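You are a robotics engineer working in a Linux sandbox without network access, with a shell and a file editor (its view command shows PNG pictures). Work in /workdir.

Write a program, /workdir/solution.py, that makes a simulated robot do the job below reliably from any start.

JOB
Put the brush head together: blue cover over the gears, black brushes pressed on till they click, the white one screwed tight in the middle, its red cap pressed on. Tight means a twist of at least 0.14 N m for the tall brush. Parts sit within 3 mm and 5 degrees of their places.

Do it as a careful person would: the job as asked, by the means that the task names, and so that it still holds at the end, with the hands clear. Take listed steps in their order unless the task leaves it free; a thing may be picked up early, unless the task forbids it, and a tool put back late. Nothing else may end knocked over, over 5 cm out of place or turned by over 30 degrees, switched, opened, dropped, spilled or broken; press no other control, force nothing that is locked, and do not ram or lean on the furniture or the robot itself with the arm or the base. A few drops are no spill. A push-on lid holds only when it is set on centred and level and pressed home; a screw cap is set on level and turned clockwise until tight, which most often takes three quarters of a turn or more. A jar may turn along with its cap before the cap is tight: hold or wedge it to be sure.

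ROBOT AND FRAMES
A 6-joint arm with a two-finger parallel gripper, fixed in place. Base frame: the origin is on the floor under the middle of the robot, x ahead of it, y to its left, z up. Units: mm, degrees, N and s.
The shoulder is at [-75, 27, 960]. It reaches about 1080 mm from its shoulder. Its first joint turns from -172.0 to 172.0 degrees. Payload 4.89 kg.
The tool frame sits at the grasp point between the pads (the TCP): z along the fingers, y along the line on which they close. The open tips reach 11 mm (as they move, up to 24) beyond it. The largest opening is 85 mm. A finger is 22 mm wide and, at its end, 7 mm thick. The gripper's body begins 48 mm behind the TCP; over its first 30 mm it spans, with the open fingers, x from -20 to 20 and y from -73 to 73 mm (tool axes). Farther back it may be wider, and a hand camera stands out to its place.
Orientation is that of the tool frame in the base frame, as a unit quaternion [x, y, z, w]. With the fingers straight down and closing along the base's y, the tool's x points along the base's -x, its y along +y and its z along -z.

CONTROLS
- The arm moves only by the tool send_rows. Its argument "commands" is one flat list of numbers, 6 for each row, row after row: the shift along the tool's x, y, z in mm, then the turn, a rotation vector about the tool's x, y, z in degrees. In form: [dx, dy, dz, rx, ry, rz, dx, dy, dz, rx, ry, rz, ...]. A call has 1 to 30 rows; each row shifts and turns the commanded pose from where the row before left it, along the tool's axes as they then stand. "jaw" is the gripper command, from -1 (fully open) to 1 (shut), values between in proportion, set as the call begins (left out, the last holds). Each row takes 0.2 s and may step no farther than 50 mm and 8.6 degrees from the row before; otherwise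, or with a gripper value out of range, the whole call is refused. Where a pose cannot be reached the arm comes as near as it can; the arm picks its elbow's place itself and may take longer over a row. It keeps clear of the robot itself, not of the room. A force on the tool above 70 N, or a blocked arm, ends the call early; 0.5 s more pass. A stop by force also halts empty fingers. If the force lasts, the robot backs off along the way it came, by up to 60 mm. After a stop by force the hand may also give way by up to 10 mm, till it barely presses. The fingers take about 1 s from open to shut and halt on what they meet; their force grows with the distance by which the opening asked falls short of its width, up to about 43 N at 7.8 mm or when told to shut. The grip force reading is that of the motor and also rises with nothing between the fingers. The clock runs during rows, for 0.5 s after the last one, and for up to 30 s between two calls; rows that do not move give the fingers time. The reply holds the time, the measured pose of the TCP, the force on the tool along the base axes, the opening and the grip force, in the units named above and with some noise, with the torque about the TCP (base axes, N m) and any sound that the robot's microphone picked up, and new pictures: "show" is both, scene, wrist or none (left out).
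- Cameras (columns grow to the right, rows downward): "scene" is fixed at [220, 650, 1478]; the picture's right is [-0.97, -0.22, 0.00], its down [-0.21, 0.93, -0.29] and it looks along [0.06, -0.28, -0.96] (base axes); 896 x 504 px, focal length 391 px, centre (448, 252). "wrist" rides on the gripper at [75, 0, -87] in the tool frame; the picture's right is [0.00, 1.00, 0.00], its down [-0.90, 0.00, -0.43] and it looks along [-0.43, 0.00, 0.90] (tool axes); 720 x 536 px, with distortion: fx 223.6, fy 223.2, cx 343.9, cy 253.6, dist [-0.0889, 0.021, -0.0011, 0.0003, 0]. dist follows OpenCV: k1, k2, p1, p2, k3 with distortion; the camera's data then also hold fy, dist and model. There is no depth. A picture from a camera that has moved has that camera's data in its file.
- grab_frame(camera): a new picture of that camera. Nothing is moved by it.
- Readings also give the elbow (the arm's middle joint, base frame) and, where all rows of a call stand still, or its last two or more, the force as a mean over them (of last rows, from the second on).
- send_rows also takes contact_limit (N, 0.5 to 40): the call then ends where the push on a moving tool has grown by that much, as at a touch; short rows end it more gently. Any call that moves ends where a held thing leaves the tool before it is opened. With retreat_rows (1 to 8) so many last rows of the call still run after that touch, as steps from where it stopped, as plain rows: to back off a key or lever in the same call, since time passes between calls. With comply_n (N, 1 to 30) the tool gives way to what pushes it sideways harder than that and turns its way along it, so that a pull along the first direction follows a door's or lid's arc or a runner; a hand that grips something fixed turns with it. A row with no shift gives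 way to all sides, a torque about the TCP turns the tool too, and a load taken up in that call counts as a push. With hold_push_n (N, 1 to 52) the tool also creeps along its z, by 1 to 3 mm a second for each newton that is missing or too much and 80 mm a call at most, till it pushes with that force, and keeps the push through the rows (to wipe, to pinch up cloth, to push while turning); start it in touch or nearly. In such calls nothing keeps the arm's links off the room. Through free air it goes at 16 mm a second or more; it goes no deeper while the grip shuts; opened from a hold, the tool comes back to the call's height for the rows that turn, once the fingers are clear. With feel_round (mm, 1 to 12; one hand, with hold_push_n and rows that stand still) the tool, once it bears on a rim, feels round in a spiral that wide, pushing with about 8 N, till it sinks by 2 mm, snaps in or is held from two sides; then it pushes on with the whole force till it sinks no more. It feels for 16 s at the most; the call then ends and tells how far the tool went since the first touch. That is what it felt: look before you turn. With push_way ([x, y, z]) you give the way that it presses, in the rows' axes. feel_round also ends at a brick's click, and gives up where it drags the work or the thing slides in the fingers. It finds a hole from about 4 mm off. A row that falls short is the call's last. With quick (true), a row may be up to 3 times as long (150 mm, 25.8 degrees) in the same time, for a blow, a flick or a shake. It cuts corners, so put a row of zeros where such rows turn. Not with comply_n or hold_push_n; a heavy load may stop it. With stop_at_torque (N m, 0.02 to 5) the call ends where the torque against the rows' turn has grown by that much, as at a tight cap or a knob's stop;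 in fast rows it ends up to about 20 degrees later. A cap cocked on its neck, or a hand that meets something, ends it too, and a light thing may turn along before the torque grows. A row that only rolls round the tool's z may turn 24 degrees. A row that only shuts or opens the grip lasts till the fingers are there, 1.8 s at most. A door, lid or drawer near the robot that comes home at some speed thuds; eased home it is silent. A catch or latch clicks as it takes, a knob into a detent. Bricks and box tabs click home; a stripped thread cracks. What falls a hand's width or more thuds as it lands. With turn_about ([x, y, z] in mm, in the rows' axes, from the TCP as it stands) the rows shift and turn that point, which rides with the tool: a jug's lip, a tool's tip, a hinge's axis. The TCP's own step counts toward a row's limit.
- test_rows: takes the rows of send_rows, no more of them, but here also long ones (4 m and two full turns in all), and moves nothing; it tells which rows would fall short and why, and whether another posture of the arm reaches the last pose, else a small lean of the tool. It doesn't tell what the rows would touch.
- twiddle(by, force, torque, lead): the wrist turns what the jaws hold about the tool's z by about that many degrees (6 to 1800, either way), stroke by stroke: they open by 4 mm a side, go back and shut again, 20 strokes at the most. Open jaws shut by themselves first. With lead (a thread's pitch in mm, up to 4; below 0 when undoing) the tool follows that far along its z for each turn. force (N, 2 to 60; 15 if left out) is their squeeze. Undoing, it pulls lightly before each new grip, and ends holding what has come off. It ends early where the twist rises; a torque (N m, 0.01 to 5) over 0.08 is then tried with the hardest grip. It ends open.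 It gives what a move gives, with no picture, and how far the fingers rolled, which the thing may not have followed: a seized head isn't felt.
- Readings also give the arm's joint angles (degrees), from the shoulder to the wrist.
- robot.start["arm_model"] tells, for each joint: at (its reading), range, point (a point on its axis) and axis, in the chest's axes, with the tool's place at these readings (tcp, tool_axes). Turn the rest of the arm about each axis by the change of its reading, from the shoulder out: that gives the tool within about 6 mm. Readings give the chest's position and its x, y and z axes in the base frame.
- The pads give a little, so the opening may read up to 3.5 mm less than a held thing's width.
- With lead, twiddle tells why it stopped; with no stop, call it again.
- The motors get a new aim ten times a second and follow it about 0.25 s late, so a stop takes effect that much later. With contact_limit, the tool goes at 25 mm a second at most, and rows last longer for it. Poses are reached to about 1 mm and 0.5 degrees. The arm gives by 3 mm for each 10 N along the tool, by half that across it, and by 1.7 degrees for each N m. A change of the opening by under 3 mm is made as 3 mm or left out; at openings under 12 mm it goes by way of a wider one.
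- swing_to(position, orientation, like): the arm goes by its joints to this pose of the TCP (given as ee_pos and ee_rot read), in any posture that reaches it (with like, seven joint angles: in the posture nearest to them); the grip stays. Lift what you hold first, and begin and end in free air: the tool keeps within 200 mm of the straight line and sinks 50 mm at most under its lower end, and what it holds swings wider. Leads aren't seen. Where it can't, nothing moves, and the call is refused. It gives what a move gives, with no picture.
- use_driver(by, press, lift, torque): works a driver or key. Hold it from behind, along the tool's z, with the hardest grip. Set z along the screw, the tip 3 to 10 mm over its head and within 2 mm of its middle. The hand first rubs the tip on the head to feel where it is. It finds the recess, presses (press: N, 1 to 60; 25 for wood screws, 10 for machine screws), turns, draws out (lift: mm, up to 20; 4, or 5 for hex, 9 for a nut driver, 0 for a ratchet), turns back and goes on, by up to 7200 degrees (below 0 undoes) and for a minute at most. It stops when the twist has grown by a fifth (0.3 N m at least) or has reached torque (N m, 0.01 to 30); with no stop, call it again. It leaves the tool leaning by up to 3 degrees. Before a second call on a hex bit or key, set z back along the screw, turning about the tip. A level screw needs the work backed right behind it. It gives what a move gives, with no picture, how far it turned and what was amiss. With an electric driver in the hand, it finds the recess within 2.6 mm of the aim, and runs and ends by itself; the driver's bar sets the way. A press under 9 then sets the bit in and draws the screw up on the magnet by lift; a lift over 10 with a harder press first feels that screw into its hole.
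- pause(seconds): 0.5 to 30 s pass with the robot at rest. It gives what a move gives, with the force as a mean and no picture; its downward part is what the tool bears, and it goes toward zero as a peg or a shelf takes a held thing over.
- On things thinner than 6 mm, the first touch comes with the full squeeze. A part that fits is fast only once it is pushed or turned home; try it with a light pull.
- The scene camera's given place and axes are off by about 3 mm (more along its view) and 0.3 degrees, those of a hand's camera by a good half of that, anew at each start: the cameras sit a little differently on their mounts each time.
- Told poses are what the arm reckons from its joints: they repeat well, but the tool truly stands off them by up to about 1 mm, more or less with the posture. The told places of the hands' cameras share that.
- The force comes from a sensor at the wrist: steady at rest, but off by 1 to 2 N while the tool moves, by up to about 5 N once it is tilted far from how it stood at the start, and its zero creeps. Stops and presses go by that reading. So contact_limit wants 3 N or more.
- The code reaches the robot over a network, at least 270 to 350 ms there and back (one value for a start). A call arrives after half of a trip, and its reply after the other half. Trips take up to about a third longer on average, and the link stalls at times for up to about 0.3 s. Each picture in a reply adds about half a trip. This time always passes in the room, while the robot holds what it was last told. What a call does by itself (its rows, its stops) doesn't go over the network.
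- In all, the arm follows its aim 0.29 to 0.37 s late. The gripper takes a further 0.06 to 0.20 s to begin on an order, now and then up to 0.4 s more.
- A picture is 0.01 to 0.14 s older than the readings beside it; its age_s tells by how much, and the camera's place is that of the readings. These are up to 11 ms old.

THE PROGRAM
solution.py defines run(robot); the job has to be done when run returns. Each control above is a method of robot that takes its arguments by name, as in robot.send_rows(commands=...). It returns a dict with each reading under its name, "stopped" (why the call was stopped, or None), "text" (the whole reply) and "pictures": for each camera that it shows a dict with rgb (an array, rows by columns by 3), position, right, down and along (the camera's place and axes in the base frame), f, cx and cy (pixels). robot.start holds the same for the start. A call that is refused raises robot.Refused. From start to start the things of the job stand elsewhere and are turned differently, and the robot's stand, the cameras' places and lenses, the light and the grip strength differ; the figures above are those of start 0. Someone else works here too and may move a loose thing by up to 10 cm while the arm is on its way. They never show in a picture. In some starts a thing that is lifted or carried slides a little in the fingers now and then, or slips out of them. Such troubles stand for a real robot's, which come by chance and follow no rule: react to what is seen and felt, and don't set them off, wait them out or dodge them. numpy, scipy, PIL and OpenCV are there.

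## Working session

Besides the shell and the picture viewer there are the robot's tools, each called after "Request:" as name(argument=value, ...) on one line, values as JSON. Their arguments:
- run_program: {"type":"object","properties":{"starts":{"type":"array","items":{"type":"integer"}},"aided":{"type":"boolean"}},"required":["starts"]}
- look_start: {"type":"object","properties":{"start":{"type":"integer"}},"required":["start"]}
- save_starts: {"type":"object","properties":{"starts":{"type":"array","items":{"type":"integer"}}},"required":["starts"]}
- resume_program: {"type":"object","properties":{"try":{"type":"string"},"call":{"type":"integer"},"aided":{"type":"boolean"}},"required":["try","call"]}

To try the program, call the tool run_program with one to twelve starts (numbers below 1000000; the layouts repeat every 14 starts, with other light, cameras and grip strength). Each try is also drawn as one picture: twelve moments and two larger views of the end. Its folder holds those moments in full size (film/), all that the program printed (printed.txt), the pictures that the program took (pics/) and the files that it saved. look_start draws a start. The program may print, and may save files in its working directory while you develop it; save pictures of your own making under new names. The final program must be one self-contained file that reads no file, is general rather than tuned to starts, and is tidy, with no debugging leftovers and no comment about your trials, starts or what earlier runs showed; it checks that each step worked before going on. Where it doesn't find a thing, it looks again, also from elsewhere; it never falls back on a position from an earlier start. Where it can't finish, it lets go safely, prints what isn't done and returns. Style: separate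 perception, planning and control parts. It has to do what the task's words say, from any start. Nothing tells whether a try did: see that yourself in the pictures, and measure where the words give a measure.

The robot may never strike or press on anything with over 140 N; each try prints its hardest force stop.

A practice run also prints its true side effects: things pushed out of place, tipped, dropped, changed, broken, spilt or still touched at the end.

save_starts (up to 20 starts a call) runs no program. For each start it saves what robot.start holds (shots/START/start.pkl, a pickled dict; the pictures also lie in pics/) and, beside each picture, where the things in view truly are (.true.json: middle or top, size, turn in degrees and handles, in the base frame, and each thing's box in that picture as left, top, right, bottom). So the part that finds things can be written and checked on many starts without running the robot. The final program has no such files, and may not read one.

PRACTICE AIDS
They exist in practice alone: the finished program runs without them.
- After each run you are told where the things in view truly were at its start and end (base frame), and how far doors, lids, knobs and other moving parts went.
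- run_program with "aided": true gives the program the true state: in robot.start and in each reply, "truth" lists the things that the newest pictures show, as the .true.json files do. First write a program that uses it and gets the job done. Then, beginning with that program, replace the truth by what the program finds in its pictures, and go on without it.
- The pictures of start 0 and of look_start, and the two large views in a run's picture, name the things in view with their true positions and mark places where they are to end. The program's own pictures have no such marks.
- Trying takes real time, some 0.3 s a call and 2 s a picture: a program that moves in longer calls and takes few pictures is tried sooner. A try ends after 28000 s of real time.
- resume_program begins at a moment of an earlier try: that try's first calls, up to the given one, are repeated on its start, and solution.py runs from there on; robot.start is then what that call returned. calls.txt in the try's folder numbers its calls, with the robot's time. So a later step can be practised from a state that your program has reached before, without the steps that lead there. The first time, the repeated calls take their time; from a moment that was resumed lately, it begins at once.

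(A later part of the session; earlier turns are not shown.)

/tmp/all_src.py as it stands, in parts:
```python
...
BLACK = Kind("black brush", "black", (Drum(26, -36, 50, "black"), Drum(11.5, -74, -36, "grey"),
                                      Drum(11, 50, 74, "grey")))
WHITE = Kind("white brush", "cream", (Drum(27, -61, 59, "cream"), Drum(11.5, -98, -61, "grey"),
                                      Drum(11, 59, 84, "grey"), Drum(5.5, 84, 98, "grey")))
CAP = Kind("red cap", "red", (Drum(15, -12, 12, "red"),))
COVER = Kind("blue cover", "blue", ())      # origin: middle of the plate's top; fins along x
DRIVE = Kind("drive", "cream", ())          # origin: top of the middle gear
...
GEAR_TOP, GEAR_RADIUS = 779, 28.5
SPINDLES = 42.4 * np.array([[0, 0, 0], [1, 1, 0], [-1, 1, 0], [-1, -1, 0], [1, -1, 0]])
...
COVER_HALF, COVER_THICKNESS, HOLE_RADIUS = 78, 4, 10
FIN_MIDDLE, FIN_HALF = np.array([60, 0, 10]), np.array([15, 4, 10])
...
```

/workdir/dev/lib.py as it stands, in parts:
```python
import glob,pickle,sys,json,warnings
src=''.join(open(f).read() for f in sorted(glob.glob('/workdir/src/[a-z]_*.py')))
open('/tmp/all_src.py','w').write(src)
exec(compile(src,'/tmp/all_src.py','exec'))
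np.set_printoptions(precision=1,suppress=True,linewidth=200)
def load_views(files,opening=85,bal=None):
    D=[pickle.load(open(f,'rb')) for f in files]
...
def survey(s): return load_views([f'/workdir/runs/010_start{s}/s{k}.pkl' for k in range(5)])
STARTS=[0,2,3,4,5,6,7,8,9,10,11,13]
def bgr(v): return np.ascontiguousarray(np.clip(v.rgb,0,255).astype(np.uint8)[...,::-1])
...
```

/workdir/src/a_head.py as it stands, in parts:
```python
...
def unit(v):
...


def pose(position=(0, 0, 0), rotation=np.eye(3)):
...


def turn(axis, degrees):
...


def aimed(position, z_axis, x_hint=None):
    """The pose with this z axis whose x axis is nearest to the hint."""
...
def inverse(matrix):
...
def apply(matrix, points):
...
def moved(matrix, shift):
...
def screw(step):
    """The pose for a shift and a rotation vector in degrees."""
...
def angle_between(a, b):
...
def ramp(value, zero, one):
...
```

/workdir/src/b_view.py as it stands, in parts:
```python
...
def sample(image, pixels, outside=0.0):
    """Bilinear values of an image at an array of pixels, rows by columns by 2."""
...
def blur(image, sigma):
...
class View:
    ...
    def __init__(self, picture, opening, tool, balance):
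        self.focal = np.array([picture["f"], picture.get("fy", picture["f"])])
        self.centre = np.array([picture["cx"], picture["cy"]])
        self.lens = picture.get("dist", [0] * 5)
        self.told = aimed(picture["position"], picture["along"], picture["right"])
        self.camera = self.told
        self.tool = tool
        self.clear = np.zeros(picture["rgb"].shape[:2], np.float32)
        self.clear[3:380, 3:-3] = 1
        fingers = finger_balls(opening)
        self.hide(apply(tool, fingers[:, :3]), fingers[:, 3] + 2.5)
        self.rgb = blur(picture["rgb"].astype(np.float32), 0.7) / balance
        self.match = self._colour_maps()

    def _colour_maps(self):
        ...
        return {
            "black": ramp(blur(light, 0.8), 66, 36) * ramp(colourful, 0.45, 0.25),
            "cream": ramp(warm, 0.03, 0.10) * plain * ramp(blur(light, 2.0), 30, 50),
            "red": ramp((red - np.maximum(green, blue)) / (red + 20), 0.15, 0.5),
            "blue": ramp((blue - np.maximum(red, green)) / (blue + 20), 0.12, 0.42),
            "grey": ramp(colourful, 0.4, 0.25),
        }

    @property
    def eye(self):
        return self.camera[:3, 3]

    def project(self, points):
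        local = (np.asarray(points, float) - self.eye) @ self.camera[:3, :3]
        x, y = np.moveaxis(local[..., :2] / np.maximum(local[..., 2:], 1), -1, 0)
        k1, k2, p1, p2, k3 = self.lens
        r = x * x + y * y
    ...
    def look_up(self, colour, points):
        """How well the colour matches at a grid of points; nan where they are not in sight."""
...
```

```bash
cd /workdir; python - <<'E'
s=open('src/b_view.py').read()
a=s.index("        self.match = self._colour_maps()"); b=s.index("    @property")
s=s[:a]+'''        self._map_colours()

    def _map_colours(self):
        """match: how well a pixel has a colour, 0 to 1. tone: a map that drops at its border."""
        red, green, blue = self.rgb.transpose(2, 0, 1)
        light = self.rgb.mean(2)
        colourful = np.ptp(self.rgb, axis=2) / (light + 25)
        glare = blur(ramp(light, 215, 230), 1.0)
        warm = blur((red - blue) / (light + 8) * (1 - glare), 1.3)
        plain = ramp(blur(abs(red - green) / (light + 8), 1.0), 0.13, 0.07)
        cream = ramp(warm, 0.03, 0.11) * plain * ramp(blur(light, 2.0), 20, 40)
        self.match = {
            "black": ramp(blur(light, 0.8), 75, 40) * ramp(colourful, 0.45, 0.25),
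            "cream": cream,
            "gear": np.maximum(cream, 0.7 * glare),
            "red": ramp((red - np.maximum(green, blue)) / (red + 20), 0.15, 0.4),
            "blue": ramp((blue - np.maximum(red, green)) / (blue + 20), 0.12, 0.35),
            "grey": ramp(colourful, 0.4, 0.25) * (1 - 0.7 * cream),
        }
        self.tone = {"black": -light, "cream": 100 * cream, "gear": blur(light, 1.6),
                     "red": red - (green + blue) / 2, "blue": blue - (red + green) / 2,
                     "grey": self.rgb}

'''+s[b:]
open('src/b_view.py','w').write(s)
E
cat > src/c_fit.py <<'E'


# ---- Outlines: the edges that a thing shows to an eye, in the thing's own frame -------

Edge = namedtuple("Edge", "colour points tangents outward")


def spokes(count):
    angles = np.linspace(0, 2 * np.pi, count, endpoint=False)
    return np.column_stack([np.cos(angles), np.sin(angles), np.zeros(count)])


def keep(edge, mask):
    return Edge(edge.colour, *(np.broadcast_to(field, edge.points.shape)[mask] for field in edge[1:]))


def sight_lines(points, eye):
    """Points on the way from each point to the eye."""
    return points[:, None] + np.arange(2, 80, 3)[:, None] * unit(eye - points)[:, None]


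def round_outline(kind, eye):
    edges = []
    for drum in kind.drums:
        lean = np.arccos(min(1, drum.radius / max(np.hypot(*eye[:2]), 1e-6)))
        heights = np.arange(drum.low + 2, drum.high - 1, 3 if drum.radius < 20 else 5)[:, None]
        for angle in np.arctan2(eye[1], eye[0]) + (lean * np.array([-1, 1]) if lean else np.empty(0)):
            out = np.array([np.cos(angle), np.sin(angle), 0])
            edges.append(Edge(drum.colour, drum.radius * out + heights * Z, Z, out))
        out = spokes(32 if drum.radius > 8 else 12)
        for height, way in ((drum.low, -Z), (drum.high, Z)):
            points = drum.radius * out + height * Z
            side, face = ((eye - points) * out).sum(1) > 0, (eye - points) @ way > 0
            shown = side | face if drum.colour == "grey" else side ^ face
            edges.append(keep(Edge(drum.colour, points, np.cross(Z, out), out + way), shown))
    visible = []
    for edge in edges:
        lines = sight_lines(edge.points, eye)
        radii, heights = np.hypot(lines[..., 0], lines[..., 1]), lines[..., 2]
        covered = [(radii < drum.radius - 0.5) & (heights > drum.low + 0.2) & (heights < drum.high - 0.2)
                   for drum in kind.drums]
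        visible.append(keep(edge, ~np.any(covered, axis=(0, 2))))
    return visible


def cover_outline(eye):
    edges = []
    for out in spokes(4):
        along = np.cross(Z, out)
        depth = COVER_THICKNESS if eye @ out > COVER_HALF else 0
        points = COVER_HALF * out + np.arange(-72, 73, 6)[:, None] * along - depth * Z
        edges.append(keep(Edge("blue", points, along, out), (abs(points[:, 1]) > 14) | (abs(out[1]) > 0.5)))
    out = spokes(16)
    for centre in SPINDLES:
        far_wall = (eye - centre) @ out.T < HOLE_RADIUS
        points = centre + HOLE_RADIUS * out - COVER_THICKNESS * far_wall[:, None] * Z
        edges.append(Edge("blue", points, np.cross(Z, out), -out))
    return edges


def drive_outline(eye):
    out, edges = spokes(48), []
    for centre in SPINDLES:
        points = centre + GEAR_RADIUS * out
        gaps = np.sort(np.linalg.norm(points[:, None] - SPINDLES, axis=2), axis=1)[:, 1]
        edges.append(keep(Edge("gear", points, np.cross(Z, out), out), gaps > GEAR_RADIUS + 9))
    return edges


def outline(kind, where, view):
    """The edges of a thing in the base frame, one Edge for each colour."""
    eye = apply(inverse(where), view.eye)
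    edges = (cover_outline(eye) if kind is COVER else drive_outline(eye) if kind is DRIVE
             else round_outline(kind, eye))
    merged = []
    for colour in sorted({edge.colour for edge in edges}):
        points, tangents, outward = (
            np.vstack([np.broadcast_to(edge[field], edge.points.shape) for edge in edges if edge.colour == colour])
            for field in (1, 2, 3))
        if len(points):
            merged.append(Edge(colour, apply(where, points), tangents @ where[:3, :3].T, outward @ where[:3, :3].T))
    return merged


# ---- Fitting: move an outline till it lies on the edges in the pictures ---------------

FAINT_EDGE = {"black": 2.5, "cream": 5, "gear": 4, "red": 6, "blue": 4, "grey": 3}
EDGE_BLUR = {"black": 1.5, "cream": 2.0, "gear": 1.0, "red": 1.0, "blue": 1.0, "grey": 1.0}

Probe = namedtuple("Probe", "points slopes offsets strengths scatter view")
Fit = namedtuple("Fit", "kind pose support count")


def probe(view, edge, reach):
    """Look across each point of an edge for borders up to reach pixels away.

    slopes tells how many pixels a point moves across the edge for each mm along a base axis.
    """
    pixels = view.project(edge.points)
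    along = unit(view.project(edge.points + 0.1 * edge.tangents) - pixels)
    across = along[:, ::-1] * [1, -1]
    slopes = np.column_stack([((view.project(edge.points + 0.1 * axis) - pixels) * across).sum(1) / 0.1
                              for axis in (X, Y, Z)])
    sense = np.where((slopes * edge.outward).sum(1) < 0, -1, 1)[:, None]
    steps = np.arange(-reach - 3, reach + 4)
    grid = pixels[:, None] + steps[:, None] * (sense * across)[:, None]
    tone = sum(sample(view.tone[edge.colour], grid + side * along[:, None]) for side in (-1.5, 0, 1.5)) / 3
    match, clear = sample(view.match[edge.colour], grid), sample(view.clear, grid)
    drop = (tone[:, 1:-3] - tone[:, 3:-1]) / 2
    if drop.ndim == 3:
        drop = np.sqrt((drop ** 2).mean(2))
    before, here, after = drop[:, :-2], drop[:, 1:-1], drop[:, 2:]
    peak = (here > before) & (here >= after) & (here > 0)
    offsets = steps[3:-3] + np.where(peak, 0.5 * (after - before) / np.maximum(2 * here - before - after, 1e-6), 0)
    strengths = peak * here ** 2 / (here ** 2 + FAINT_EDGE[edge.colour] ** 2) * match[:, :-6]
    strengths *= clear[:, :-6] * clear[:, 6:]
    if edge.colour in ("red", "blue"):
        strengths *= 1 - 0.8 * match[:, 6:]
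    seen = clear[:, reach:reach + 7].min(1) > 0.5
    return Probe(edge.points[seen], (sense * slopes)[seen], offsets[seen], strengths[seen],
                 EDGE_BLUR[edge.colour], view)


def probes(kind, where, views, reach):
    found = [probe(view, edge, reach) for view in views for edge in outline(kind, where, view)]
    return [p for p in found if len(p.points)]


def sensitivity(found, pivot):
    """Pixels across the edge for each mm and degree that the points move about the pivot."""
    moments = np.cross(found.points - pivot[:3, 3], found.slopes) * np.pi / 180
    return np.hstack([found.slopes @ pivot[:3, :3], moments @ pivot[:3, :3]])


def solve_step(found, jacobians, reach, so_far, spread):
    """The step that best brings probes onto their borders, the whole move held within spread."""
    jacobian = np.vstack(jacobians)
    offsets, strengths = np.vstack([p.offsets for p in found]), np.vstack([p.strengths for p in found])
    scatter = np.concatenate([np.full(len(p.points), p.scatter) for p in found])
    stiffness = 1 / np.asarray(spread, float) ** 2
    step = np.zeros(len(stiffness))
    for width in np.geomspace(reach / 2, reach / 4, 5):
        widths = np.hypot(width, 0.6 * scatter)[:, None]
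        shares = strengths * np.exp(-0.5 * ((offsets - (jacobian @ step)[:, None]) / widths) ** 2)
        total = shares.sum(1) + 1e-9
        weights = total / (total + 0.25) / (3 * scatter ** 2)
        targets = (shares * offsets).sum(1) / total
        step = np.linalg.solve((jacobian.T * weights) @ jacobian + np.diag(stiffness),
                               jacobian.T @ (weights * targets) - stiffness * so_far)
    return step


def rate(kind, where, views):
    """support is the share of the outline in sight that lies on a border of the right colour."""
    hits = [(p.strengths * np.exp(-0.5 * (p.offsets / (1.2 * p.scatter)) ** 2)).max(1)
            for p in probes(kind, where, views, 4)]
    hits = np.concatenate(hits + [np.empty(0)])
    return Fit(kind, where, hits.sum() / (len(hits) + 8), len(hits))


def fit(kind, guess, views, spread=(15, 15, 15, 12, 12, 12), pivot=None, reaches=(12, 8, 5, 3, 3)):
    """Refine a pose. spread: how far it is likely off, along and about the pivot's axes."""
    pivot = guess if pivot is None else pivot
    where, so_far = guess, np.zeros(6)
    for reach in reaches:
        found = probes(kind, where, views, reach)
        if not found:
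            break
        frame = pivot @ pose(so_far[:3])
        so_far += solve_step(found, [sensitivity(p, frame) for p in found], reach, so_far, spread)
        where = pivot @ screw(so_far) @ inverse(pivot) @ guess
    return rate(kind, where, views)


def calibrate(drive, views):
    """Fit the drive together with the camera's offset on its mount; returns both poses."""
    spread = (10, 10, 0.5, 0.02, 0.02, 5, 2, 2, 2, 0.2, 0.2, 0.2)
    so_far = np.zeros(12)
    for reach in (8, 6, 4, 4, 4):
        where = drive @ screw(so_far[:6])
        found = probes(DRIVE, where, views, reach)
        jacobians = [np.hstack([sensitivity(p, where), -sensitivity(p, p.view.camera)]) for p in found]
        so_far += solve_step(found, jacobians, reach, so_far, spread)
        for view in views:
            view.camera = view.told @ screw(so_far[6:])
    return drive @ screw(so_far[:6]), screw(so_far[6:])
E
cat > src/d_find.py <<'E'


# ---- Finding: first guesses from maps of the bench, then fits -------------------------

CELL = 4
MAP_X, MAP_Y = np.arange(200, 900, CELL), np.arange(-40, 1160, CELL)


def level(height):
    return np.stack(np.meshgrid(MAP_X, MAP_Y, [height]), -1)[:, :, 0].astype(float)


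def colour_map(views, colour, height):
    """Where the views agree that this colour fills the space at this height."""
    layers = np.array([view.look_up(colour, level(height)) for view in views])
    seen = np.isfinite(layers).sum(0)
    mean = np.nansum(layers, 0) / np.maximum(seen, 1)
    least = np.where(np.isfinite(layers), layers, 1).min(0) * (seen > 0)
    return ((mean + least) / 2).astype(np.float32)


def best_places(image, shape, yaws, count, floor, apart):
    """Slide a shape over a map at each yaw; returns (x, y, yaw) of the best matches.

    shape(x, y) gives the masks of the shape's inside and of the margin round it.
    """
    x, y = np.meshgrid(*[np.arange(-104, 105, CELL)] * 2)
    scores = []
    for yaw in np.radians(yaws):
        inside, margin = shape(x * np.cos(yaw) + y * np.sin(yaw), y * np.cos(yaw) - x * np.sin(yaw))
        kernel = inside / inside.sum() - 0.6 * margin / margin.sum()
        scores.append(cv2.filter2D(image, -1, kernel.astype(np.float32), borderType=cv2.BORDER_REPLICATE))
    best, which = np.max(scores, 0), np.argmax(scores, 0)
    places = []
    while len(places) < count and best.max() > floor:
        row, column = np.unravel_index(best.argmax(), best.shape)
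        places.append((MAP_X[column], MAP_Y[row], yaws[which[row, column]]))
        cv2.circle(best, (int(column), int(row)), apart // CELL, 0, -1)
    return places


def oblong(half_length, half_width):
    def shape(x, y):
        outside = np.maximum(abs(x) - half_length, abs(y) - half_width)
        return outside < -3, (outside > 4) & (outside < 14)
    return shape


def disc(radius):
    def shape(x, y):
        outside = np.hypot(x, y) - radius
        return outside < -2, (outside > 6) & (outside < 16)
    return shape


def gears(x, y):
    radii = np.min([np.hypot(x - cx, y - cy) for cx, cy, _ in SPINDLES], 0)
    return (radii > 10) & (radii < 26), (radii > 33) & (np.maximum(abs(x), abs(y)) < 72)


def find_drive(views):
    places = best_places(colour_map(views, "gear", GEAR_TOP), gears, range(0, 90, 5), 4, 0.3, 40)
    fits = [fit(DRIVE, moved(turn(Z, yaw), (x, y, GEAR_TOP)), views, (10, 10, 0.5, 0.02, 0.02, 5), reaches=(6, 4, 3))
            for x, y, yaw in places]
    return [f for f in sorted(fits, key=lambda f: -f.support) if f.support > 0.45][:1]


def fin_evidence(cover, views):
    """The contrast within the blue at the places where the fins would stand."""
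    x, y = np.meshgrid(np.arange(-13, 13.1, 2), np.arange(-12, 12.1))
    total = 0
    for view, side in itertools.product(views, (-1, 1)):
        points = np.stack([side * FIN_MIDDLE[0] + x, y, np.full_like(x, 10)], -1)
        pixels = view.project(apply(cover, points))
        usable = sample(view.clear * view.match["blue"], pixels) > 0.9
        shade = np.log(sample(view.rgb[..., 2], pixels) + 5)
        pairs = usable[1:] & usable[:-1]
        total += (abs(np.diff(shade, axis=0)) * pairs).sum() / (pairs.sum() + 50)
    return total


def find_cover(views):
    fits = []
    for x, y, yaw in best_places(colour_map(views, "blue", 770), oblong(78, 78), range(0, 90, 5), 2, 0.5, 80):
        found = fit(COVER, moved(turn(Z, yaw), (x, y, 770)), views, reaches=(16, 12, 8, 5, 3, 3))
        where = max((found.pose, found.pose @ turn(Z, 90)), key=lambda p: fin_evidence(p, views))
        fits.append(fit(COVER, where, views, reaches=(3, 3)))
    return [f for f in sorted(fits, key=lambda f: -f.support) if f.support > 0.45][:1]


def end_for_end(kind, where):
    """The other way round, with the bristles in the same place."""
    middle = (kind.drums[0].low + kind.drums[0].high) / 2 * Z
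    return where @ pose(middle) @ turn(X, 180) @ pose(-middle)


def fit_either_way(kind, guess, views):
    first = fit(kind, guess, views)
    ways = [fit(kind, where, views, reaches=(5, 3)) for where in (first.pose, end_for_end(kind, first.pose))]
    return sorted(ways, key=lambda f: -f.support)


def find_brushes(kind, views):
    bristles = kind.drums[0]
    middle, half = (bristles.low + bristles.high) / 2, (bristles.high - bristles.low) / 2
    guesses = [aimed((x, y, 780), turn(Z, yaw)[:3, 0]) for x, y, yaw in best_places(
        colour_map(views, kind.colour, 780), oblong(half, bristles.radius), range(0, 180, 10), 10, 0.5, 44)]
    height = 756 - kind.drums[1].low + middle
    upright = np.min([colour_map(views, kind.colour, height + rise) for rise in (-0.7 * half, 0, 0.7 * half)], 0)
    guesses += [pose((x, y, height)) for x, y, _ in best_places(upright, disc(bristles.radius), [0], 5, 0.5, 44)]
    fits = [fit_either_way(kind, guess @ pose(-middle * Z), views) for guess in guesses]
    return fits


def find_cap(views):
    fits = []
    for x, y, _ in best_places(colour_map(views, "red", 767), disc(14), [0], 3, 0.45, 40):
        fits.append(fit(CAP, pose((x, y, 766)), views, (10, 10, 10, 25, 25, 1), reaches=(8, 5, 3, 3, 3)))
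    return fits
E
cat >> dev/lib.py <<'E'
def draw(im,v,kind,where,col=(0,255,255),sc=1,off=(0,0)):
    for e in outline(kind,where,v):
        for u in (v.project(e.points)-off+.5)*sc-.5:
            if abs(u).max()<5000: cv2.circle(im,(int(round(u[0])),int(round(u[1]))),1 if sc>1 else 0,col,-1)
def crop(v,kind,where,half=75,sc=2,label=''):
    c=np.round(v.project(where[:3,3])).astype(int); M=np.array([[sc,0,-(c[0]-half-.5)*sc-.5],[0,sc,-(c[1]-half-.5)*sc-.5]],float)
    im=cv2.warpAffine(bgr(v),M,(2*half*sc,2*half*sc),flags=cv2.INTER_CUBIC); draw(im,v,kind,where,sc=sc,off=c-half)
    cv2.putText(im,label,(3,14),0,0.5,(0,0,255),1); return im
def bestview(V,where): return min(V,key=lambda v:np.linalg.norm((v.project(where[:3,3])-[344,135])*[.4,1]))
NAME={'black brush':'short brush','white brush':'tall brush','red cap':'bumper cap','blue cover':'gear cover','drive':'brush drive'}
def err(f,T):
    ts=[t for t in T if t['name']==NAME[f.kind.name]]
    c=apply(f.pose,{'blue cover':8,'drive':7}.get(f.kind.name,0)*Z)
    if not ts: return np.full(3,999.),None
    t=min(ts,key=lambda t:np.linalg.norm(c-t['centre'])); return c-t['centre'],t
E
cat > dev/t1.py <<'E'
exec(open('dev/lib.py').read())
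import time
for s in STARTS:
    V,T=survey(s); print('==',s); t0=time.time()
    for f in find_drive(V)+find_cover(V)+find_cap(V):
        e,t=err(f,T); print('  ',f.kind.name,'%.2f'%f.support,f.count,e,'yaw %.1f'%np.degrees(np.arctan2(f.pose[1,0],f.pose[0,0])),t['yaw'],'tilt %.1f'%angle_between(f.pose[:3,2],Z),t['tilt'])
    for k in (BLACK,WHITE):
        for f,g in find_brushes(k,V):
            e,t=err(f,T); print('  ',f.kind.name,'%.2f %.2f'%(f.support,g.support),f.count,e,'tilt %.1f'%angle_between(f.pose[:3,2],Z),t['tilt'],t['centre'])
    print(time.time()-t0)
E
python dev/t1.py
```

```text
== 0
   drive 0.62 511 [-1.3 -0.3  1. ] yaw 1.3 -179.0 tilt 0.0 0
   blue cover 0.78 435 [-0.1 -0.7  1.1] yaw 166.7 77.0 tilt 6.7 7
   red cap 0.62 184 [-1.  -0.8 -6.2] yaw 0.1 -113.0 tilt 4.9 22
   black brush 0.47 0.46 399 [-1.  -1.4  0. ] tilt 88.4 90 [331.0, 528.0, 777.0]
   black brush 0.67 0.56 417 [-0.9 -0.1 -0.6] tilt 99.8 100 [381.0, 441.0, 785.0]
   black brush 0.56 0.52 394 [-0.5  4.2  1.4] tilt 97.8 90 [606.0, 353.0, 777.0]
   black brush 0.39 0.24 147 [-105.2 -345.6    3.3] tilt 83.1 100 [381.0, 441.0, 785.0]
   black brush 0.73 0.60 438 [-1.7 -1.   0.5] tilt 90.6 90 [583.0, 684.0, 777.0]
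   black brush 0.40 0.34 139 [-134.3 -348.8    3.7] tilt 94.3 100 [381.0, 441.0, 785.0]
   black brush 0.16 0.14 280 [ 194.7 -132.9  -26.9] tilt 96.9 90 [606.0, 353.0, 777.0]
   black brush 0.15 0.13 207 [ 204.9 -198.    23.3] tilt 98.7 90 [606.0, 353.0, 777.0]
   black brush 0.11 0.10 115 [-170.2 -394.6    0. ] tilt 92.2 100 [381.0, 441.0, 785.0]
   black brush 0.12 0.11 340 [178.6 -47.5  31. ] tilt 89.1 90 [583.0, 684.0, 777.0]
   black brush 0.17 0.16 101 [ -81.7 -353.7   61.3] tilt 179.0 100 [381.0, 441.0, 785.0]
   black brush 0.11 0.11 93 [-126.  -341.4   60.3] tilt 172.6 100 [381.0, 441.0, 785.0]
   black brush 0.11 0.11 96 [ 207.4 -198.8   67.6] tilt 171.9 90 [606.0, 353.0, 777.0]
   black brush 0.27 0.25 77 [-174.8 -326.7   53. ] tilt 15.5 100 [381.0, 441.0, 785.0]
   black brush 0.14 0.13 185 [ 172.2 -164.5   49.7] tilt 3.8 90 [606.0, 353.0, 777.0]
   white brush 0.63 0.52 436 [-0.3 -1.1 -0.1] tilt 93.9 94 [337.0, 356.0, 782.0]
   white brush 0.22 0.22 475 [ 13.3 358.8  -6.4] tilt 90.9 94 [337.0, 356.0, 782.0]
   white brush 0.19 0.19 455 [  8.8 302.1 -12.5] tilt 93.5 94 [337.0, 356.0, 782.0]
   white brush 0.29 0.27 571 [ 51.3 358.9 -24.8] tilt 90.1 94 [337.0, 356.0, 782.0]
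   white brush 0.26 0.23 431 [-46.8 -27.5 -14.2] tilt 97.7 94 [337.0, 356.0, 782.0]
   white brush 0.30 0.24 606 [ 57.6 316.8  -5.2] tilt 93.7 94 [337.0, 356.0, 782.0]
   white brush 0.34 0.34 448 [15.4 10.5 -2.3] tilt 94.1 94 [337.0, 356.0, 782.0]
2.8762385845184326
== 2
   drive 0.60 613 [-0.1 -0.3 -0.7] yaw -0.1 -90.0 tilt 0.0 0
   blue cover 0.85 454 [-0.3  1.3 -3.7] yaw 0.0 -90.0 tilt 5.1 6
   red cap 0.76 138 [-0.7  0.1 -6.4] yaw 0.2 -37.0 tilt 7.8 0
   black brush 0.71 0.55 379 [-0.7 -0.2 -5. ] tilt 91.0 90 [486.0, 341.0, 784.0]
   black brush 0.60 0.51 517 [-2.4  0.7 -5.2] tilt 90.3 90 [340.0, 567.0, 777.0]
   black brush 0.55 0.43 520 [-0.5 -0.4 -3.6] tilt 89.6 90 [542.0, 509.0, 785.0]
   black brush 0.52 0.46 137 [-209.4 -261.6    2.9] tilt 93.5 90 [486.0, 341.0, 784.0]
   black brush 0.71 0.58 383 [ 0.8 -0.7 -3.3] tilt 89.2 90 [631.0, 344.0, 777.0]
   black brush 0.40 0.30 127 [-238.5 -263.     5.8] tilt 88.9 90 [486.0, 341.0, 784.0]
   black brush 0.20 0.20 381 [162.  162.7  -7.1] tilt 88.3 90 [542.0, 509.0, 785.0]
   black brush 0.14 0.13 241 [ 163.6 -194.6   -8.1] tilt 78.4 90 [631.0, 344.0, 777.0]
   black brush 0.17 0.12 133 [ 201.3 -253.9   -0.7] tilt 99.2 90 [631.0, 344.0, 777.0]
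   black brush 0.15 0.14 116 [ 258.7 -255.4    4.5] tilt 90.3 90 [631.0, 344.0, 777.0]
   black brush 0.21 0.19 142 [-203.5 -236.1   33.7] tilt 1.9 90 [486.0, 341.0, 784.0]
   black brush 0.13 0.08 101 [-242.6 -237.9   40.9] tilt 8.5 90 [486.0, 341.0, 784.0]
   black brush 0.16 0.10 102 [ 157.3 -229.2   50.7] tilt 3.4 90 [631.0, 344.0, 777.0]
   black brush 0.17 0.15 227 [208.   49.9  62.2] tilt 13.8 90 [542.0, 509.0, 785.0]
   black brush 0.18 0.16 226 [-5.5 -4.6 41.1] tilt 2.7 90 [631.0, 344.0, 777.0]
   white brush 0.67 0.55 492 [ 0.9 -0.1 -3.1] tilt 85.7 86 [332.0, 488.0, 782.0]
   white brush 0.36 0.34 685 [190.3 174.5 -14.9] tilt 85.1 86 [332.0, 488.0, 782.0]
   white brush 0.21 0.21 452 [-44.5 -15.2   1. ] tilt 91.6 86 [332.0, 488.0, 782.0]
   white brush 0.27 0.26 463 [34.8 13.1  2.5] tilt 93.8 86 [332.0, 488.0, 782.0]
2.442586660385132
== 3
   drive 0.63 621 [2.2 1.1 0.3] yaw 4.7 -85.0 tilt 0.0 0
   blue cover 0.91 447 [ 2.2  0.4 -1.6] yaw 41.0 -49.0 tilt 4.0 4
   red cap 0.49 92 [ 0.6 -3.3 -6.6] yaw -0.7 90.0 tilt 20.5 0
   black brush 0.67 0.50 377 [ 1.   0.1 -2.7] tilt 89.0 90 [394.0, 342.0, 785.0]
   black brush 0.75 0.58 400 [ 1.1  1.  -1.7] tilt 89.3 90 [341.0, 545.0, 777.0]
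   black brush 0.54 0.46 137 [-113.5 -261.8    5.2] tilt 94.3 90 [394.0, 342.0, 785.0]
   black brush 0.70 0.52 316 [ 2.   0.1 -2.1] tilt 91.0 90 [637.0, 240.0, 777.0]
   black brush 0.41 0.28 118 [-144.  -262.1   17.6] tilt 91.4 90 [394.0, 342.0, 785.0]
   black brush 0.17 0.14 132 [ 180.1 -139.4   19.6] tilt 93.1 90 [637.0, 240.0, 777.0]
   black brush 0.27 0.23 355 [378.4 135.2 -12.6] tilt 74.0 90 [341.0, 545.0, 777.0]
   black brush 0.19 0.15 185 [ 171.5 -106.4   11.4] tilt 91.3 90 [637.0, 240.0, 777.0]
   black brush 0.12 0.11 154 [-196.8 -235.     5.2] tilt 100.7 90 [394.0, 342.0, 785.0]
   black brush 0.39 0.38 231 [358.3 605.3 -18.8] tilt 88.5 90 [341.0, 545.0, 777.0]
   black brush 0.22 0.21 143 [-109.9 -237.5   31.5] tilt 1.2 90 [394.0, 342.0, 785.0]
   black brush 0.14 0.13 93 [-139.3 -242.    57.1] tilt 171.3 90 [394.0, 342.0, 785.0]
   black brush 0.14 0.14 141 [ 141.4 -100.7   53.2] tilt 5.3 90 [637.0, 240.0, 777.0]
   black brush 0.25 0.22 63 [-183.2 -227.7   64.3] tilt 167.3 90 [394.0, 342.0, 785.0]
   white brush 0.69 0.56 527 [ 1.9 -0.5 -1.4] tilt 90.1 90 [652.0, 482.0, 778.0]
   white brush 0.18 0.18 478 [45.9 26.6  6.2] tilt 87.4 90 [652.0, 482.0, 778.0]
   white brush 0.25 0.23 464 [-12.5 -35.6   5.5] tilt 93.5 90 [652.0, 482.0, 778.0]
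2.231961250305176
== 4
   drive 0.74 663 [ 1.1 -1.7  1.4] yaw 86.4 86.0 tilt 0.0 0
   blue cover 0.87 583 [ 1.  -1.9  1. ] yaw 4.7 -85.0 tilt 3.2 4
   red cap 0.50 181 [-1.   1.  -5.9] yaw 1.4 164.0 tilt 18.1 0
   black brush 0.54 0.43 381 [ 1.9 -2.5  7.3] tilt 80.3 90 [431.0, 308.0, 777.0]
   black brush 0.39 0.38 148 [255.7 723.2 -11.9] tilt 82.9 90 [529.0, 418.0, 785.0]
   black brush 0.64 0.46 440 [-0.1 -1.  -0.7] tilt 89.1 90 [529.0, 418.0, 785.0]
   black brush 0.28 0.24 306 [25.3  0.3  0.5] tilt 85.3 90 [772.0, 259.0, 776.0]
   black brush 0.34 0.26 111 [-170.8 -238.3   -2.7] tilt 112.4 90 [431.0, 308.0, 777.0]
   black brush 0.28 0.27 406 [275.1 212.2 -37.5] tilt 99.0 90 [529.0, 418.0, 785.0]
   black brush 0.32 0.31 164 [ -90.1 -231.7    2.9] tilt 111.5 90 [431.0, 308.0, 777.0]
   black brush 0.23 0.19 233 [ 1.1 10.2 82.6] tilt 78.7 90 [772.0, 259.0, 776.0]
   black brush 0.28 0.23 337 [-11.6  -1.6 -15.5] tilt 90.8 90 [772.0, 259.0, 776.0]
   black brush 0.25 0.23 181 [ -93.9 -172.9  -40. ] tilt 83.6 90 [431.0, 308.0, 777.0]
   black brush 0.12 0.09 106 [-182.  -202.    50.4] tilt 7.8 90 [431.0, 308.0, 777.0]
   black brush 0.18 0.14 133 [ -50.5 -187.1   64.5] tilt 2.0 90 [431.0, 308.0, 777.0]
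   black brush 0.17 0.09 155 [ 98.2 -36.6  53.2] tilt 8.4 90 [772.0, 259.0, 776.0]
   black brush 0.33 0.29 276 [ -1.  -14.6  22.7] tilt 173.3 0 [537.0, 341.0, 832.0]
   black brush 0.17 0.15 113 [-128.1 -220.6   55.5] tilt 176.1 90 [431.0, 308.0, 777.0]
   white brush 0.71 0.63 344 [ 0.4 -2.7 -0.7] tilt 89.8 90 [550.0, 261.0, 786.0]
   white brush 0.29 0.27 637 [ 43.8 308.4 -19.9] tilt 89.5 90 [550.0, 261.0, 786.0]
   white brush 0.33 0.28 660 [ 46.7 345.4 -24.4] tilt 94.8 90 [550.0, 261.0, 786.0]
   white brush 0.27 0.27 344 [-15.9 -36.4 -18.2] tilt 62.4 90 [550.0, 261.0, 786.0]
   white brush 0.16 0.15 406 [33.9 32.6 -8.4] tilt 96.4 90 [550.0, 261.0, 786.0]
   white brush 0.32 0.32 646 [  7.3 324.5 -11.2] tilt 101.5 90 [550.0, 261.0, 786.0]
   white brush 0.32 0.31 325 [-188.   921.1  -32. ] tilt 83.7 90 [550.0, 261.0, 786.0]
2.817875385284424
== 5
   drive 0.65 660 [0.4 0.4 0.2] yaw 18.4 18.0 tilt 0.0 0
   blue cover 0.80 536 [ 0.7  1.5 -2.1] yaw 95.0 -175.0 tilt 7.4 8
   red cap 0.63 92 [ 1.7 -0.7 -6. ] yaw -0.3 -174.0 tilt 8.7 30
   black brush 0.74 0.56 491 [ 0.9 -0.2 -3.1] tilt 90.4 90 [334.0, 559.0, 777.0]
   black brush 0.71 0.53 285 [ 1.7  0.3 -2.9] tilt 86.0 85 [600.0, 276.0, 780.0]
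   black brush 0.72 0.59 426 [ 1.4  1.2 -3.6] tilt 89.5 90 [598.0, 396.0, 777.0]
   black brush 0.68 0.58 356 [ 1.1 -1.2 -1.8] tilt 90.1 90 [347.0, 375.0, 777.0]
   black brush 0.43 0.37 121 [ -66.3 -294.5   12. ] tilt 93.1 90 [347.0, 375.0, 777.0]
   black brush 0.16 0.14 134 [ 237.5 -224.   -19. ] tilt 105.6 85 [600.0, 276.0, 780.0]
   black brush 0.33 0.26 99 [-110.7 -307.2    2.6] tilt 99.3 90 [347.0, 375.0, 777.0]
   black brush 0.15 0.13 158 [ 185.5 -171.4    5.4] tilt 97.2 85 [600.0, 276.0, 780.0]
   black brush 0.32 0.31 270 [346.2 557.3   9.9] tilt 110.4 90 [334.0, 559.0, 777.0]
   black brush 0.11 0.08 151 [-155.8 -263.8   13.1] tilt 99.3 90 [347.0, 375.0, 777.0]
   black brush 0.17 0.11 105 [ 171.6 -191.3   44.5] tilt 10.0 85 [600.0, 276.0, 780.0]
   black brush 0.16 0.14 108 [ -56.8 -280.6   63.4] tilt 176.7 90 [347.0, 375.0, 777.0]
   black brush 0.14 0.12 95 [ -88.2 -274.2   66.4] tilt 170.6 90 [347.0, 375.0, 777.0]
   black brush 0.27 0.23 81 [-153.1 -257.1   44.2] tilt 9.1 90 [347.0, 375.0, 777.0]
   black brush 0.15 0.13 105 [ 164.9 -146.8   72.5] tilt 178.6 85 [600.0, 276.0, 780.0]
   white brush 0.67 0.59 467 [ 0.3  0.2 -3.6] tilt 89.9 90 [482.0, 368.0, 786.0]
   white brush 0.21 0.21 451 [-24.3 -36.7 -10.9] tilt 86.6 90 [482.0, 368.0, 786.0]
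   white brush 0.31 0.28 499 [22.8 45.5  0.4] tilt 83.5 90 [482.0, 368.0, 786.0]
2.313231945037842
== 6
   drive 0.61 621 [ 1.4 -1.8  1.3] yaw 7.5 8.0 tilt 0.0 0
   blue cover 0.86 448 [ 1.8 -1.9  0.7] yaw 135.6 -134.0 tilt 0.7 0
   red cap 0.54 122 [ 0.2 -1.  -4.2] yaw 0.9 19.0 tilt 17.4 0
   black brush 0.78 0.56 277 [ 1.5 -2.2 -1. ] tilt 90.2 90 [555.0, 241.0, 777.0]
   black brush 0.75 0.60 466 [ 1.9 -1.7 -0.8] tilt 90.5 90 [596.0, 462.0, 777.0]
   black brush 0.68 0.53 427 [ 1.4 -0.8 -1.1] tilt 90.6 90 [374.0, 417.0, 785.0]
   black brush 0.51 0.40 137 [-276.1 -161.7   10.8] tilt 93.6 90 [555.0, 241.0, 777.0]
   black brush 0.46 0.40 534 [ 1.1 -1.4  0. ] tilt 88.9 90 [386.0, 591.0, 776.0]
   black brush 0.39 0.30 118 [-304.1 -161.1   25.6] tilt 90.3 90 [555.0, 241.0, 777.0]
   black brush 0.18 0.16 128 [ 268.9 -152.7   14. ] tilt 103.4 90 [555.0, 241.0, 777.0]
   black brush 0.13 0.12 240 [242.9 -93.5  -7. ] tilt 80.7 90 [555.0, 241.0, 777.0]
   black brush 0.22 0.12 361 [250.6  47.2  -1. ] tilt 63.8 90 [596.0, 462.0, 777.0]
   black brush 0.12 0.10 152 [-175.8 -311.8    3.5] tilt 99.1 90 [374.0, 417.0, 785.0]
   black brush 0.22 0.21 132 [-268.9 -136.5   60. ] tilt 177.2 90 [555.0, 241.0, 777.0]
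   black brush 0.13 0.10 104 [-128.5 -313.2   39. ] tilt 8.5 90 [374.0, 417.0, 785.0]
   black brush 0.16 0.13 122 [ 224.4 -105.5   62.7] tilt 174.5 90 [555.0, 241.0, 777.0]
   black brush 0.23 0.23 66 [-166.8 -301.1   62.4] tilt 166.2 90 [374.0, 417.0, 785.0]
   black brush 0.18 0.16 185 [201.5 -20.6  87.8] tilt 177.2 90 [555.0, 241.0, 777.0]
1.9407358169555664
== 7
   drive 0.57 654 [ 1.6 -1.6  2.9] yaw 10.0 -80.0 tilt 0.0 0
   blue cover 0.81 530 [ 1.9 -2.6  4.1] yaw 86.1 -4.0 tilt 8.9 9
   red cap 0.48 92 [ 1.7 -5.8 -4.1] yaw 2.3 -108.0 tilt 26.5 0
   black brush 0.69 0.56 401 [ 0.4 -1.2  2.6] tilt 89.0 90 [477.0, 361.0, 784.0]
   black brush 0.41 0.32 336 [ 2.2 -0.6  1.6] tilt 89.6 90 [315.0, 285.0, 777.0]
   black brush 0.69 0.52 297 [ 1.2 -0.9  0.9] tilt 90.9 90 [611.0, 287.0, 777.0]
   black brush 0.66 0.53 236 [ 0.1 -2.   1.8] tilt 83.1 84 [390.0, 210.0, 780.0]
   black brush 0.43 0.43 127 [-116.7 -116.5    5.1] tilt 86.8 84 [390.0, 210.0, 780.0]
   black brush 0.30 0.17 99 [ 216.4 -232.    28. ] tilt 71.3 90 [611.0, 287.0, 777.0]
   black brush 0.14 0.11 149 [ 181.8 -189.7    1.8] tilt 89.6 90 [611.0, 287.0, 777.0]
   black brush 0.30 0.20 95 [-161.5 -142.4    7.1] tilt 104.5 84 [390.0, 210.0, 780.0]
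   black brush 0.19 0.19 193 [ 144.1 -150.5   28.9] tilt 87.1 90 [611.0, 287.0, 777.0]
   black brush 0.32 0.32 263 [208.9 764.3  -0.2] tilt 108.9 90 [477.0, 361.0, 784.0]
   black brush 0.23 0.21 74 [ 153.3 -194.8   81.6] tilt 174.7 90 [611.0, 287.0, 777.0]
   black brush 0.21 0.18 113 [ -98.9 -127.5   47.2] tilt 1.3 84 [390.0, 210.0, 780.0]
   black brush 0.14 0.10 102 [-150.4 -106.    44.7] tilt 7.3 84 [390.0, 210.0, 780.0]
   black brush 0.27 0.25 165 [20.6 -4.  43.6] tilt 5.3 84 [390.0, 210.0, 780.0]
   black brush 0.13 0.08 132 [ 172.5 -152.1   49.7] tilt 1.9 90 [611.0, 287.0, 777.0]
   white brush 0.68 0.60 469 [1.5 1.  2.2] tilt 85.5 86 [604.0, 446.0, 782.0]
   white brush 0.26 0.24 510 [-34.   18.3   0.1] tilt 81.8 86 [605.0, 450.0, 782.0]
   white brush 0.23 0.21 512 [ 51.4 -17.9   0.2] tilt 90.9 86 [604.0, 446.0, 782.0]
2.3228647708892822
== 8
   drive 0.75 597 [ 1.9 -0.1 -1.2] yaw -0.1 -90.0 tilt 0.0 0
   blue cover 0.85 492 [ 3.   1.8 -5.1] yaw 140.8 51.0 tilt 0.6 0
   red cap 0.46 68 [ 1.3 -0.4 -1. ] yaw 0.5 87.0 tilt 17.3 0
   black brush 0.76 0.60 529 [ 2.3 -0.3 -6.3] tilt 91.9 90 [495.0, 513.0, 777.0]
   black brush 0.66 0.49 320 [ 0.8  0.3 -6.2] tilt 83.3 82 [507.0, 313.0, 781.0]
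   black brush 0.69 0.49 364 [ 1.7  0.3 -4. ] tilt 89.9 90 [746.0, 450.0, 777.0]
   black brush 0.69 0.49 434 [ 1.9 -0.6 -4.1] tilt 90.9 90 [538.0, 390.0, 785.0]
   black brush 0.23 0.22 324 [132.6 282.3 -12.3] tilt 108.7 90 [746.0, 450.0, 777.0]
   black brush 0.38 0.35 133 [ 62.7 670.4  15.9] tilt 92.5 90 [746.0, 450.0, 777.0]
   black brush 0.22 0.17 109 [-258.5 -243.3   -7.8] tilt 118.6 82 [507.0, 313.0, 781.0]
   black brush 0.24 0.21 146 [-141.9 -234.9   -0.3] tilt 104.2 82 [507.0, 313.0, 781.0]
   black brush 0.21 0.20 312 [127.5 382.3 -14.6] tilt 87.6 90 [746.0, 450.0, 777.0]
   black brush 0.24 0.23 391 [ 80.1 175.5   1.8] tilt 86.3 90 [746.0, 450.0, 777.0]
   black brush 0.15 0.14 101 [-249.2 -212.3   55.7] tilt 1.0 82 [507.0, 313.0, 781.0]
   black brush 0.26 0.25 214 [22.8  9.9 35.7] tilt 1.7 82 [507.0, 313.0, 781.0]
   black brush 0.34 0.33 138 [-145.5 -194.8   71.2] tilt 1.5 82 [507.0, 313.0, 781.0]
   black brush 0.27 0.27 82 [-307.2 -191.5   49.2] tilt 10.8 82 [507.0, 313.0, 781.0]
   black brush 0.17 0.17 125 [-213.3 -227.7   40.3] tilt 5.2 82 [507.0, 313.0, 781.0]
   white brush 0.72 0.63 418 [-0.6  0.6  2.6] tilt 94.5 90 [694.0, 365.0, 786.0]
   white brush 0.32 0.30 625 [-83.5 222.4 -16.3] tilt 90.5 90 [694.0, 365.0, 786.0]
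   white brush 0.37 0.36 363 [-276.3  794.6  -26.4] tilt 97.6 90 [694.0, 365.0, 786.0]
   white brush 0.25 0.23 601 [-34.4 265.9 -33.9] tilt 95.6 90 [694.0, 365.0, 786.0]
   white brush 0.27 0.25 539 [-36.1 228.1 -22. ] tilt 100.3 90 [694.0, 365.0, 786.0]
   white brush 0.25 0.25 618 [-85.3 266.7 -24.2] tilt 87.7 90 [694.0, 365.0, 786.0]
   white brush 0.21 0.21 284 [-308.7  741.8    6.9] tilt 91.8 90 [694.0, 365.0, 786.0]
   white brush 0.28 0.28 403 [  6.1 -36.4  -0.3] tilt 93.6 90 [694.0, 365.0, 786.0]
2.9317786693573
== 9
   drive 0.49 601 [2.2 0.3 0.5] yaw 2.1 -88.0 tilt 0.0 0
   blue cover 0.63 358 [ 2.8  1.6 -1.8] yaw 85.7 176.0 tilt 9.0 9
   red cap 0.56 99 [ 6.6 -0.7  3.2] yaw -0.9 -130.0 tilt 22.0 30
   black brush 0.53 0.35 283 [ 1.9 -1.  -0.5] tilt 88.7 90 [555.0, 214.0, 777.0]
   black brush 0.70 0.49 231 [ 2.  -0.7 -2.8] tilt 88.9 90 [466.0, 171.0, 777.0]
   black brush 0.55 0.40 473 [ 2.9 -0.7 -1.7] tilt 90.0 90 [595.0, 493.0, 777.0]
   black brush 0.44 0.40 107 [-190.3  -94.     7.4] tilt 98.0 90 [466.0, 171.0, 777.0]
   black brush 0.17 0.17 225 [231.7 -72.2  -3.5] tilt 78.7 90 [555.0, 214.0, 777.0]
   black brush 0.40 0.25 118 [-217.4  -92.1   25.2] tilt 93.1 90 [466.0, 171.0, 777.0]
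   black brush 0.18 0.16 130 [ 279.1 -122.5    4.7] tilt 105.9 90 [555.0, 214.0, 777.0]
   black brush 0.16 0.14 393 [103.7 161.7  23.9] tilt 98.2 90 [595.0, 493.0, 777.0]
   black brush 0.09 0.08 153 [-270.5  -66.1   11.3] tilt 101.3 90 [466.0, 171.0, 777.0]
   black brush 0.18 0.12 399 [258.9  21.3 -13. ] tilt 68.4 90 [595.0, 493.0, 777.0]
   black brush 0.33 0.30 153 [12.  -6.3 19.7] tilt 8.5 90 [466.0, 171.0, 777.0]
   black brush 0.21 0.20 144 [-181.5  -66.6   41.3] tilt 0.3 90 [466.0, 171.0, 777.0]
   black brush 0.14 0.13 96 [-209.   -70.8   63.9] tilt 166.0 90 [466.0, 171.0, 777.0]
   black brush 0.14 0.13 119 [216.5 -80.1  71.5] tilt 178.0 90 [555.0, 214.0, 777.0]
   black brush 0.23 0.21 63 [-252.3  -56.8   73.8] tilt 165.5 90 [466.0, 171.0, 777.0]
   white brush 0.53 0.47 477 [-9.   6.3 -0.4] tilt 89.1 90 [357.0, 391.0, 786.0]
   white brush 0.26 0.26 444 [-40.7  25.1   2.4] tilt 85.7 90 [357.0, 391.0, 786.0]
   white brush 0.22 0.21 499 [ 27.3 -14.1  -2.5] tilt 85.5 90 [357.0, 391.0, 786.0]
2.2998857498168945
== 10
   drive 0.71 601 [ 3.8 -0.7  0.8] yaw -0.2 -90.0 tilt 0.0 0
   blue cover 0.82 563 [ 4.3  0.5 -1. ] yaw 8.5 98.0 tilt 8.9 9
   red cap 0.46 92 [ 1.9  1.2 -6. ] yaw 0.7 -136.0 tilt 13.5 0
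   black brush 0.73 0.58 414 [ 2.6 -0.5 -2.9] tilt 90.5 90 [430.0, 394.0, 777.0]
   black brush 0.75 0.59 361 [ 3.1 -0.8 -1.2] tilt 90.2 90 [698.0, 311.0, 776.0]
   black brush 0.67 0.54 513 [ 2.2 -0.2 -2.3] tilt 85.7 88 [458.0, 541.0, 778.0]
   black brush 0.71 0.59 481 [ 3.6  0.4 -2.9] tilt 89.2 90 [407.0, 625.0, 777.0]
   black brush 0.38 0.30 110 [-163.4 -315.6   -4.7] tilt 95.7 90 [430.0, 394.0, 777.0]
   black brush 0.20 0.17 145 [-111.8 -294.1   -2.1] tilt 92.7 90 [430.0, 394.0, 777.0]
   black brush 0.16 0.15 114 [-193.6 -338.5   12. ] tilt 83.1 90 [430.0, 394.0, 777.0]
   black brush 0.29 0.24 306 [339.7 125.4  -9.5] tilt 80.8 88 [458.0, 541.0, 778.0]
   black brush 0.19 0.18 348 [127.9   5.5  32.5] tilt 88.5 90 [698.0, 311.0, 776.0]
   black brush 0.15 0.13 152 [-247.8 -288.4   -3.6] tilt 97.5 90 [430.0, 394.0, 777.0]
   black brush 0.41 0.37 134 [ -69.  -275.9   61.3] tilt 2.3 90 [430.0, 394.0, 777.0]
   black brush 0.19 0.16 102 [-178.2 -279.3   60.7] tilt 8.3 90 [430.0, 394.0, 777.0]
   black brush 0.19 0.19 127 [-138.1 -311.3   39.7] tilt 6.6 90 [430.0, 394.0, 777.0]
   black brush 0.18 0.11 158 [177.2 -91.9  49.7] tilt 6.5 90 [698.0, 311.0, 776.0]
   black brush 0.21 0.14 239 [194.6 252.2  69.9] tilt 171.9 90 [698.0, 311.0, 776.0]
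   white brush 0.69 0.59 510 [ 3.9 -2.1 -0.3] tilt 91.1 90 [741.0, 486.0, 778.0]
   white brush 0.31 0.30 571 [-140.9  198.   -11.4] tilt 99.1 90 [741.0, 486.0, 778.0]
   white brush 0.26 0.25 589 [-141.7  145.3   -2. ] tilt 85.7 90 [741.0, 486.0, 778.0]
   white brush 0.33 0.28 642 [-179.1  191.1  -25.8] tilt 86.5 90 [741.0, 486.0, 778.0]
2.432967185974121
== 11
   drive 0.79 661 [ 1.2 -0.1 -1.6] yaw -0.1 -90.0 tilt 0.0 0
   blue cover 0.70 508 [ 2.4  2.2 -5.9] yaw 5.8 -84.0 tilt 9.7 10
   red cap 0.49 138 [ -1.1   1.4 -11.5] yaw 1.2 -6.0 tilt 17.1 0
   black brush 0.77 0.57 278 [ 0.6 -0.2 -5.5] tilt 90.0 90 [536.0, 251.0, 785.0]
   black brush 0.74 0.52 281 [ 1.9 -0.4 -6.3] tilt 90.7 90 [644.0, 248.0, 784.0]
   black brush 0.55 0.40 438 [ 1.3  0.1 -5.4] tilt 88.9 90 [556.0, 435.0, 785.0]
   black brush 0.64 0.52 403 [ 2.1  0.4 -5.5] tilt 89.5 90 [710.0, 504.0, 777.0]
   black brush 0.38 0.37 142 [ 76.  649.6 -10.1] tilt 89.9 90 [710.0, 504.0, 777.0]
   black brush 0.36 0.31 110 [-264.8 -178.9   -4.4] tilt 119.3 90 [536.0, 251.0, 785.0]
   black brush 0.22 0.18 385 [ 73.6 134.9  -3.4] tilt 78.0 90 [710.0, 504.0, 777.0]
   black brush 0.17 0.16 168 [-232.6 -158.6  -22.1] tilt 102.5 90 [536.0, 251.0, 785.0]
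   black brush 0.17 0.11 106 [-295.8 -208.7    7.2] tilt 82.5 90 [536.0, 251.0, 785.0]
   black brush 0.34 0.28 113 [-173.7 -166.2  -21.1] tilt 102.4 90 [536.0, 251.0, 785.0]
   black brush 0.12 0.11 90 [-281.4 -152.9   61.3] tilt 177.7 90 [536.0, 251.0, 785.0]
   black brush 0.27 0.27 132 [-166.6 -133.1   76.1] tilt 171.7 90 [536.0, 251.0, 785.0]
   black brush 0.16 0.07 158 [231.9 -39.9  34.1] tilt 6.4 90 [644.0, 248.0, 784.0]
   black brush 0.15 0.15 130 [-243.8 -168.5   29.4] tilt 10.1 90 [536.0, 251.0, 785.0]
   black brush 0.29 0.24 84 [-342.6 -131.3   37.3] tilt 6.5 90 [536.0, 251.0, 785.0]
   white brush 0.73 0.58 604 [ 1.1  0.  -6.1] tilt 90.2 90 [437.0, 484.0, 778.0]
   white brush 0.35 0.33 654 [191.1 137.  -17.6] tilt 84.1 90 [437.0, 484.0, 778.0]
   white brush 0.34 0.28 632 [159.5 175.8 -23.5] tilt 95.4 90 [437.0, 484.0, 778.0]
   white brush 0.35 0.28 691 [159.7  83.  -16.3] tilt 95.6 90 [437.0, 484.0, 778.0]
   white brush 0.32 0.31 667 [105.  139.2 -19. ] tilt 86.9 90 [437.0, 484.0, 778.0]
   white brush 0.30 0.30 487 [-19.5 -44.3  -0.6] tilt 92.3 90 [437.0, 484.0, 778.0]
   white brush 0.32 0.31 625 [20.4 34.1 -8.2] tilt 94.3 90 [437.0, 484.0, 778.0]
2.8042562007904053
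== 13
   drive 0.58 527 [-0.3 -0.1 -1.9] yaw 84.7 -95.0 tilt 0.0 0
   blue cover 0.79 487 [ 0.5  4.  -8. ] yaw 85.2 175.0 tilt 10.6 11
   red cap 0.74 126 [ 1.4  0.7 -9.2] yaw -0.2 12.0 tilt 12.3 0
   black brush 0.67 0.57 330 [ -0.6   0.7 -10.6] tilt 86.1 90 [521.0, 283.0, 777.0]
   black brush 0.80 0.65 529 [-0.6  1.5 -9.6] tilt 90.4 90 [493.0, 717.0, 777.0]
   black brush 0.76 0.52 308 [-0.   0.3 -6.5] tilt 91.1 90 [652.0, 247.0, 777.0]
   black brush 0.60 0.51 360 [ 1.5  0.5 -4.7] tilt 87.0 90 [728.0, 435.0, 776.0]
   black brush 0.42 0.27 136 [-253.2 -191.3   -2.8] tilt 84.8 90 [521.0, 283.0, 777.0]
   black brush 0.40 0.24 150 [-160.1 -196.9  -16.3] tilt 91.6 90 [521.0, 283.0, 777.0]
   black brush 0.33 0.32 297 [ 56.  264.   -5.6] tilt 88.7 90 [728.0, 435.0, 776.0]
   black brush 0.18 0.18 174 [-208.7 -171.5   -9.3] tilt 81.4 90 [521.0, 283.0, 777.0]
   black brush 0.18 0.16 113 [-290.  -231.6    5.9] tilt 77.6 90 [521.0, 283.0, 777.0]
   black brush 0.23 0.22 352 [ 54.3 -11.1  66.3] tilt 86.8 90 [728.0, 435.0, 776.0]
   black brush 0.32 0.29 132 [-154.9 -165.4   70.9] tilt 4.9 90 [521.0, 283.0, 777.0]
   black brush 0.16 0.15 94 [-268.  -186.1   62.7] tilt 171.8 90 [521.0, 283.0, 777.0]
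   black brush 0.21 0.11 148 [215.5 -47.4  45.6] tilt 5.6 90 [652.0, 247.0, 777.0]
   black brush 0.19 0.19 119 [-236.4 -205.2   34.7] tilt 3.9 90 [521.0, 283.0, 777.0]
   black brush 0.22 0.21 70 [-326.8 -165.9   60. ] tilt 175.1 90 [521.0, 283.0, 777.0]
   white brush 0.69 0.62 551 [-0.1  1.2 -6.9] tilt 92.1 90 [436.0, 482.0, 778.0]
   white brush 0.27 0.25 613 [25.7 37.7  3.4] tilt 82.1 90 [436.0, 482.0, 778.0]
   white brush 0.32 0.31 498 [-21.4 -42.5  -1.1] tilt 91.7 90 [436.0, 482.0, 778.0]
2.307129383087158
```

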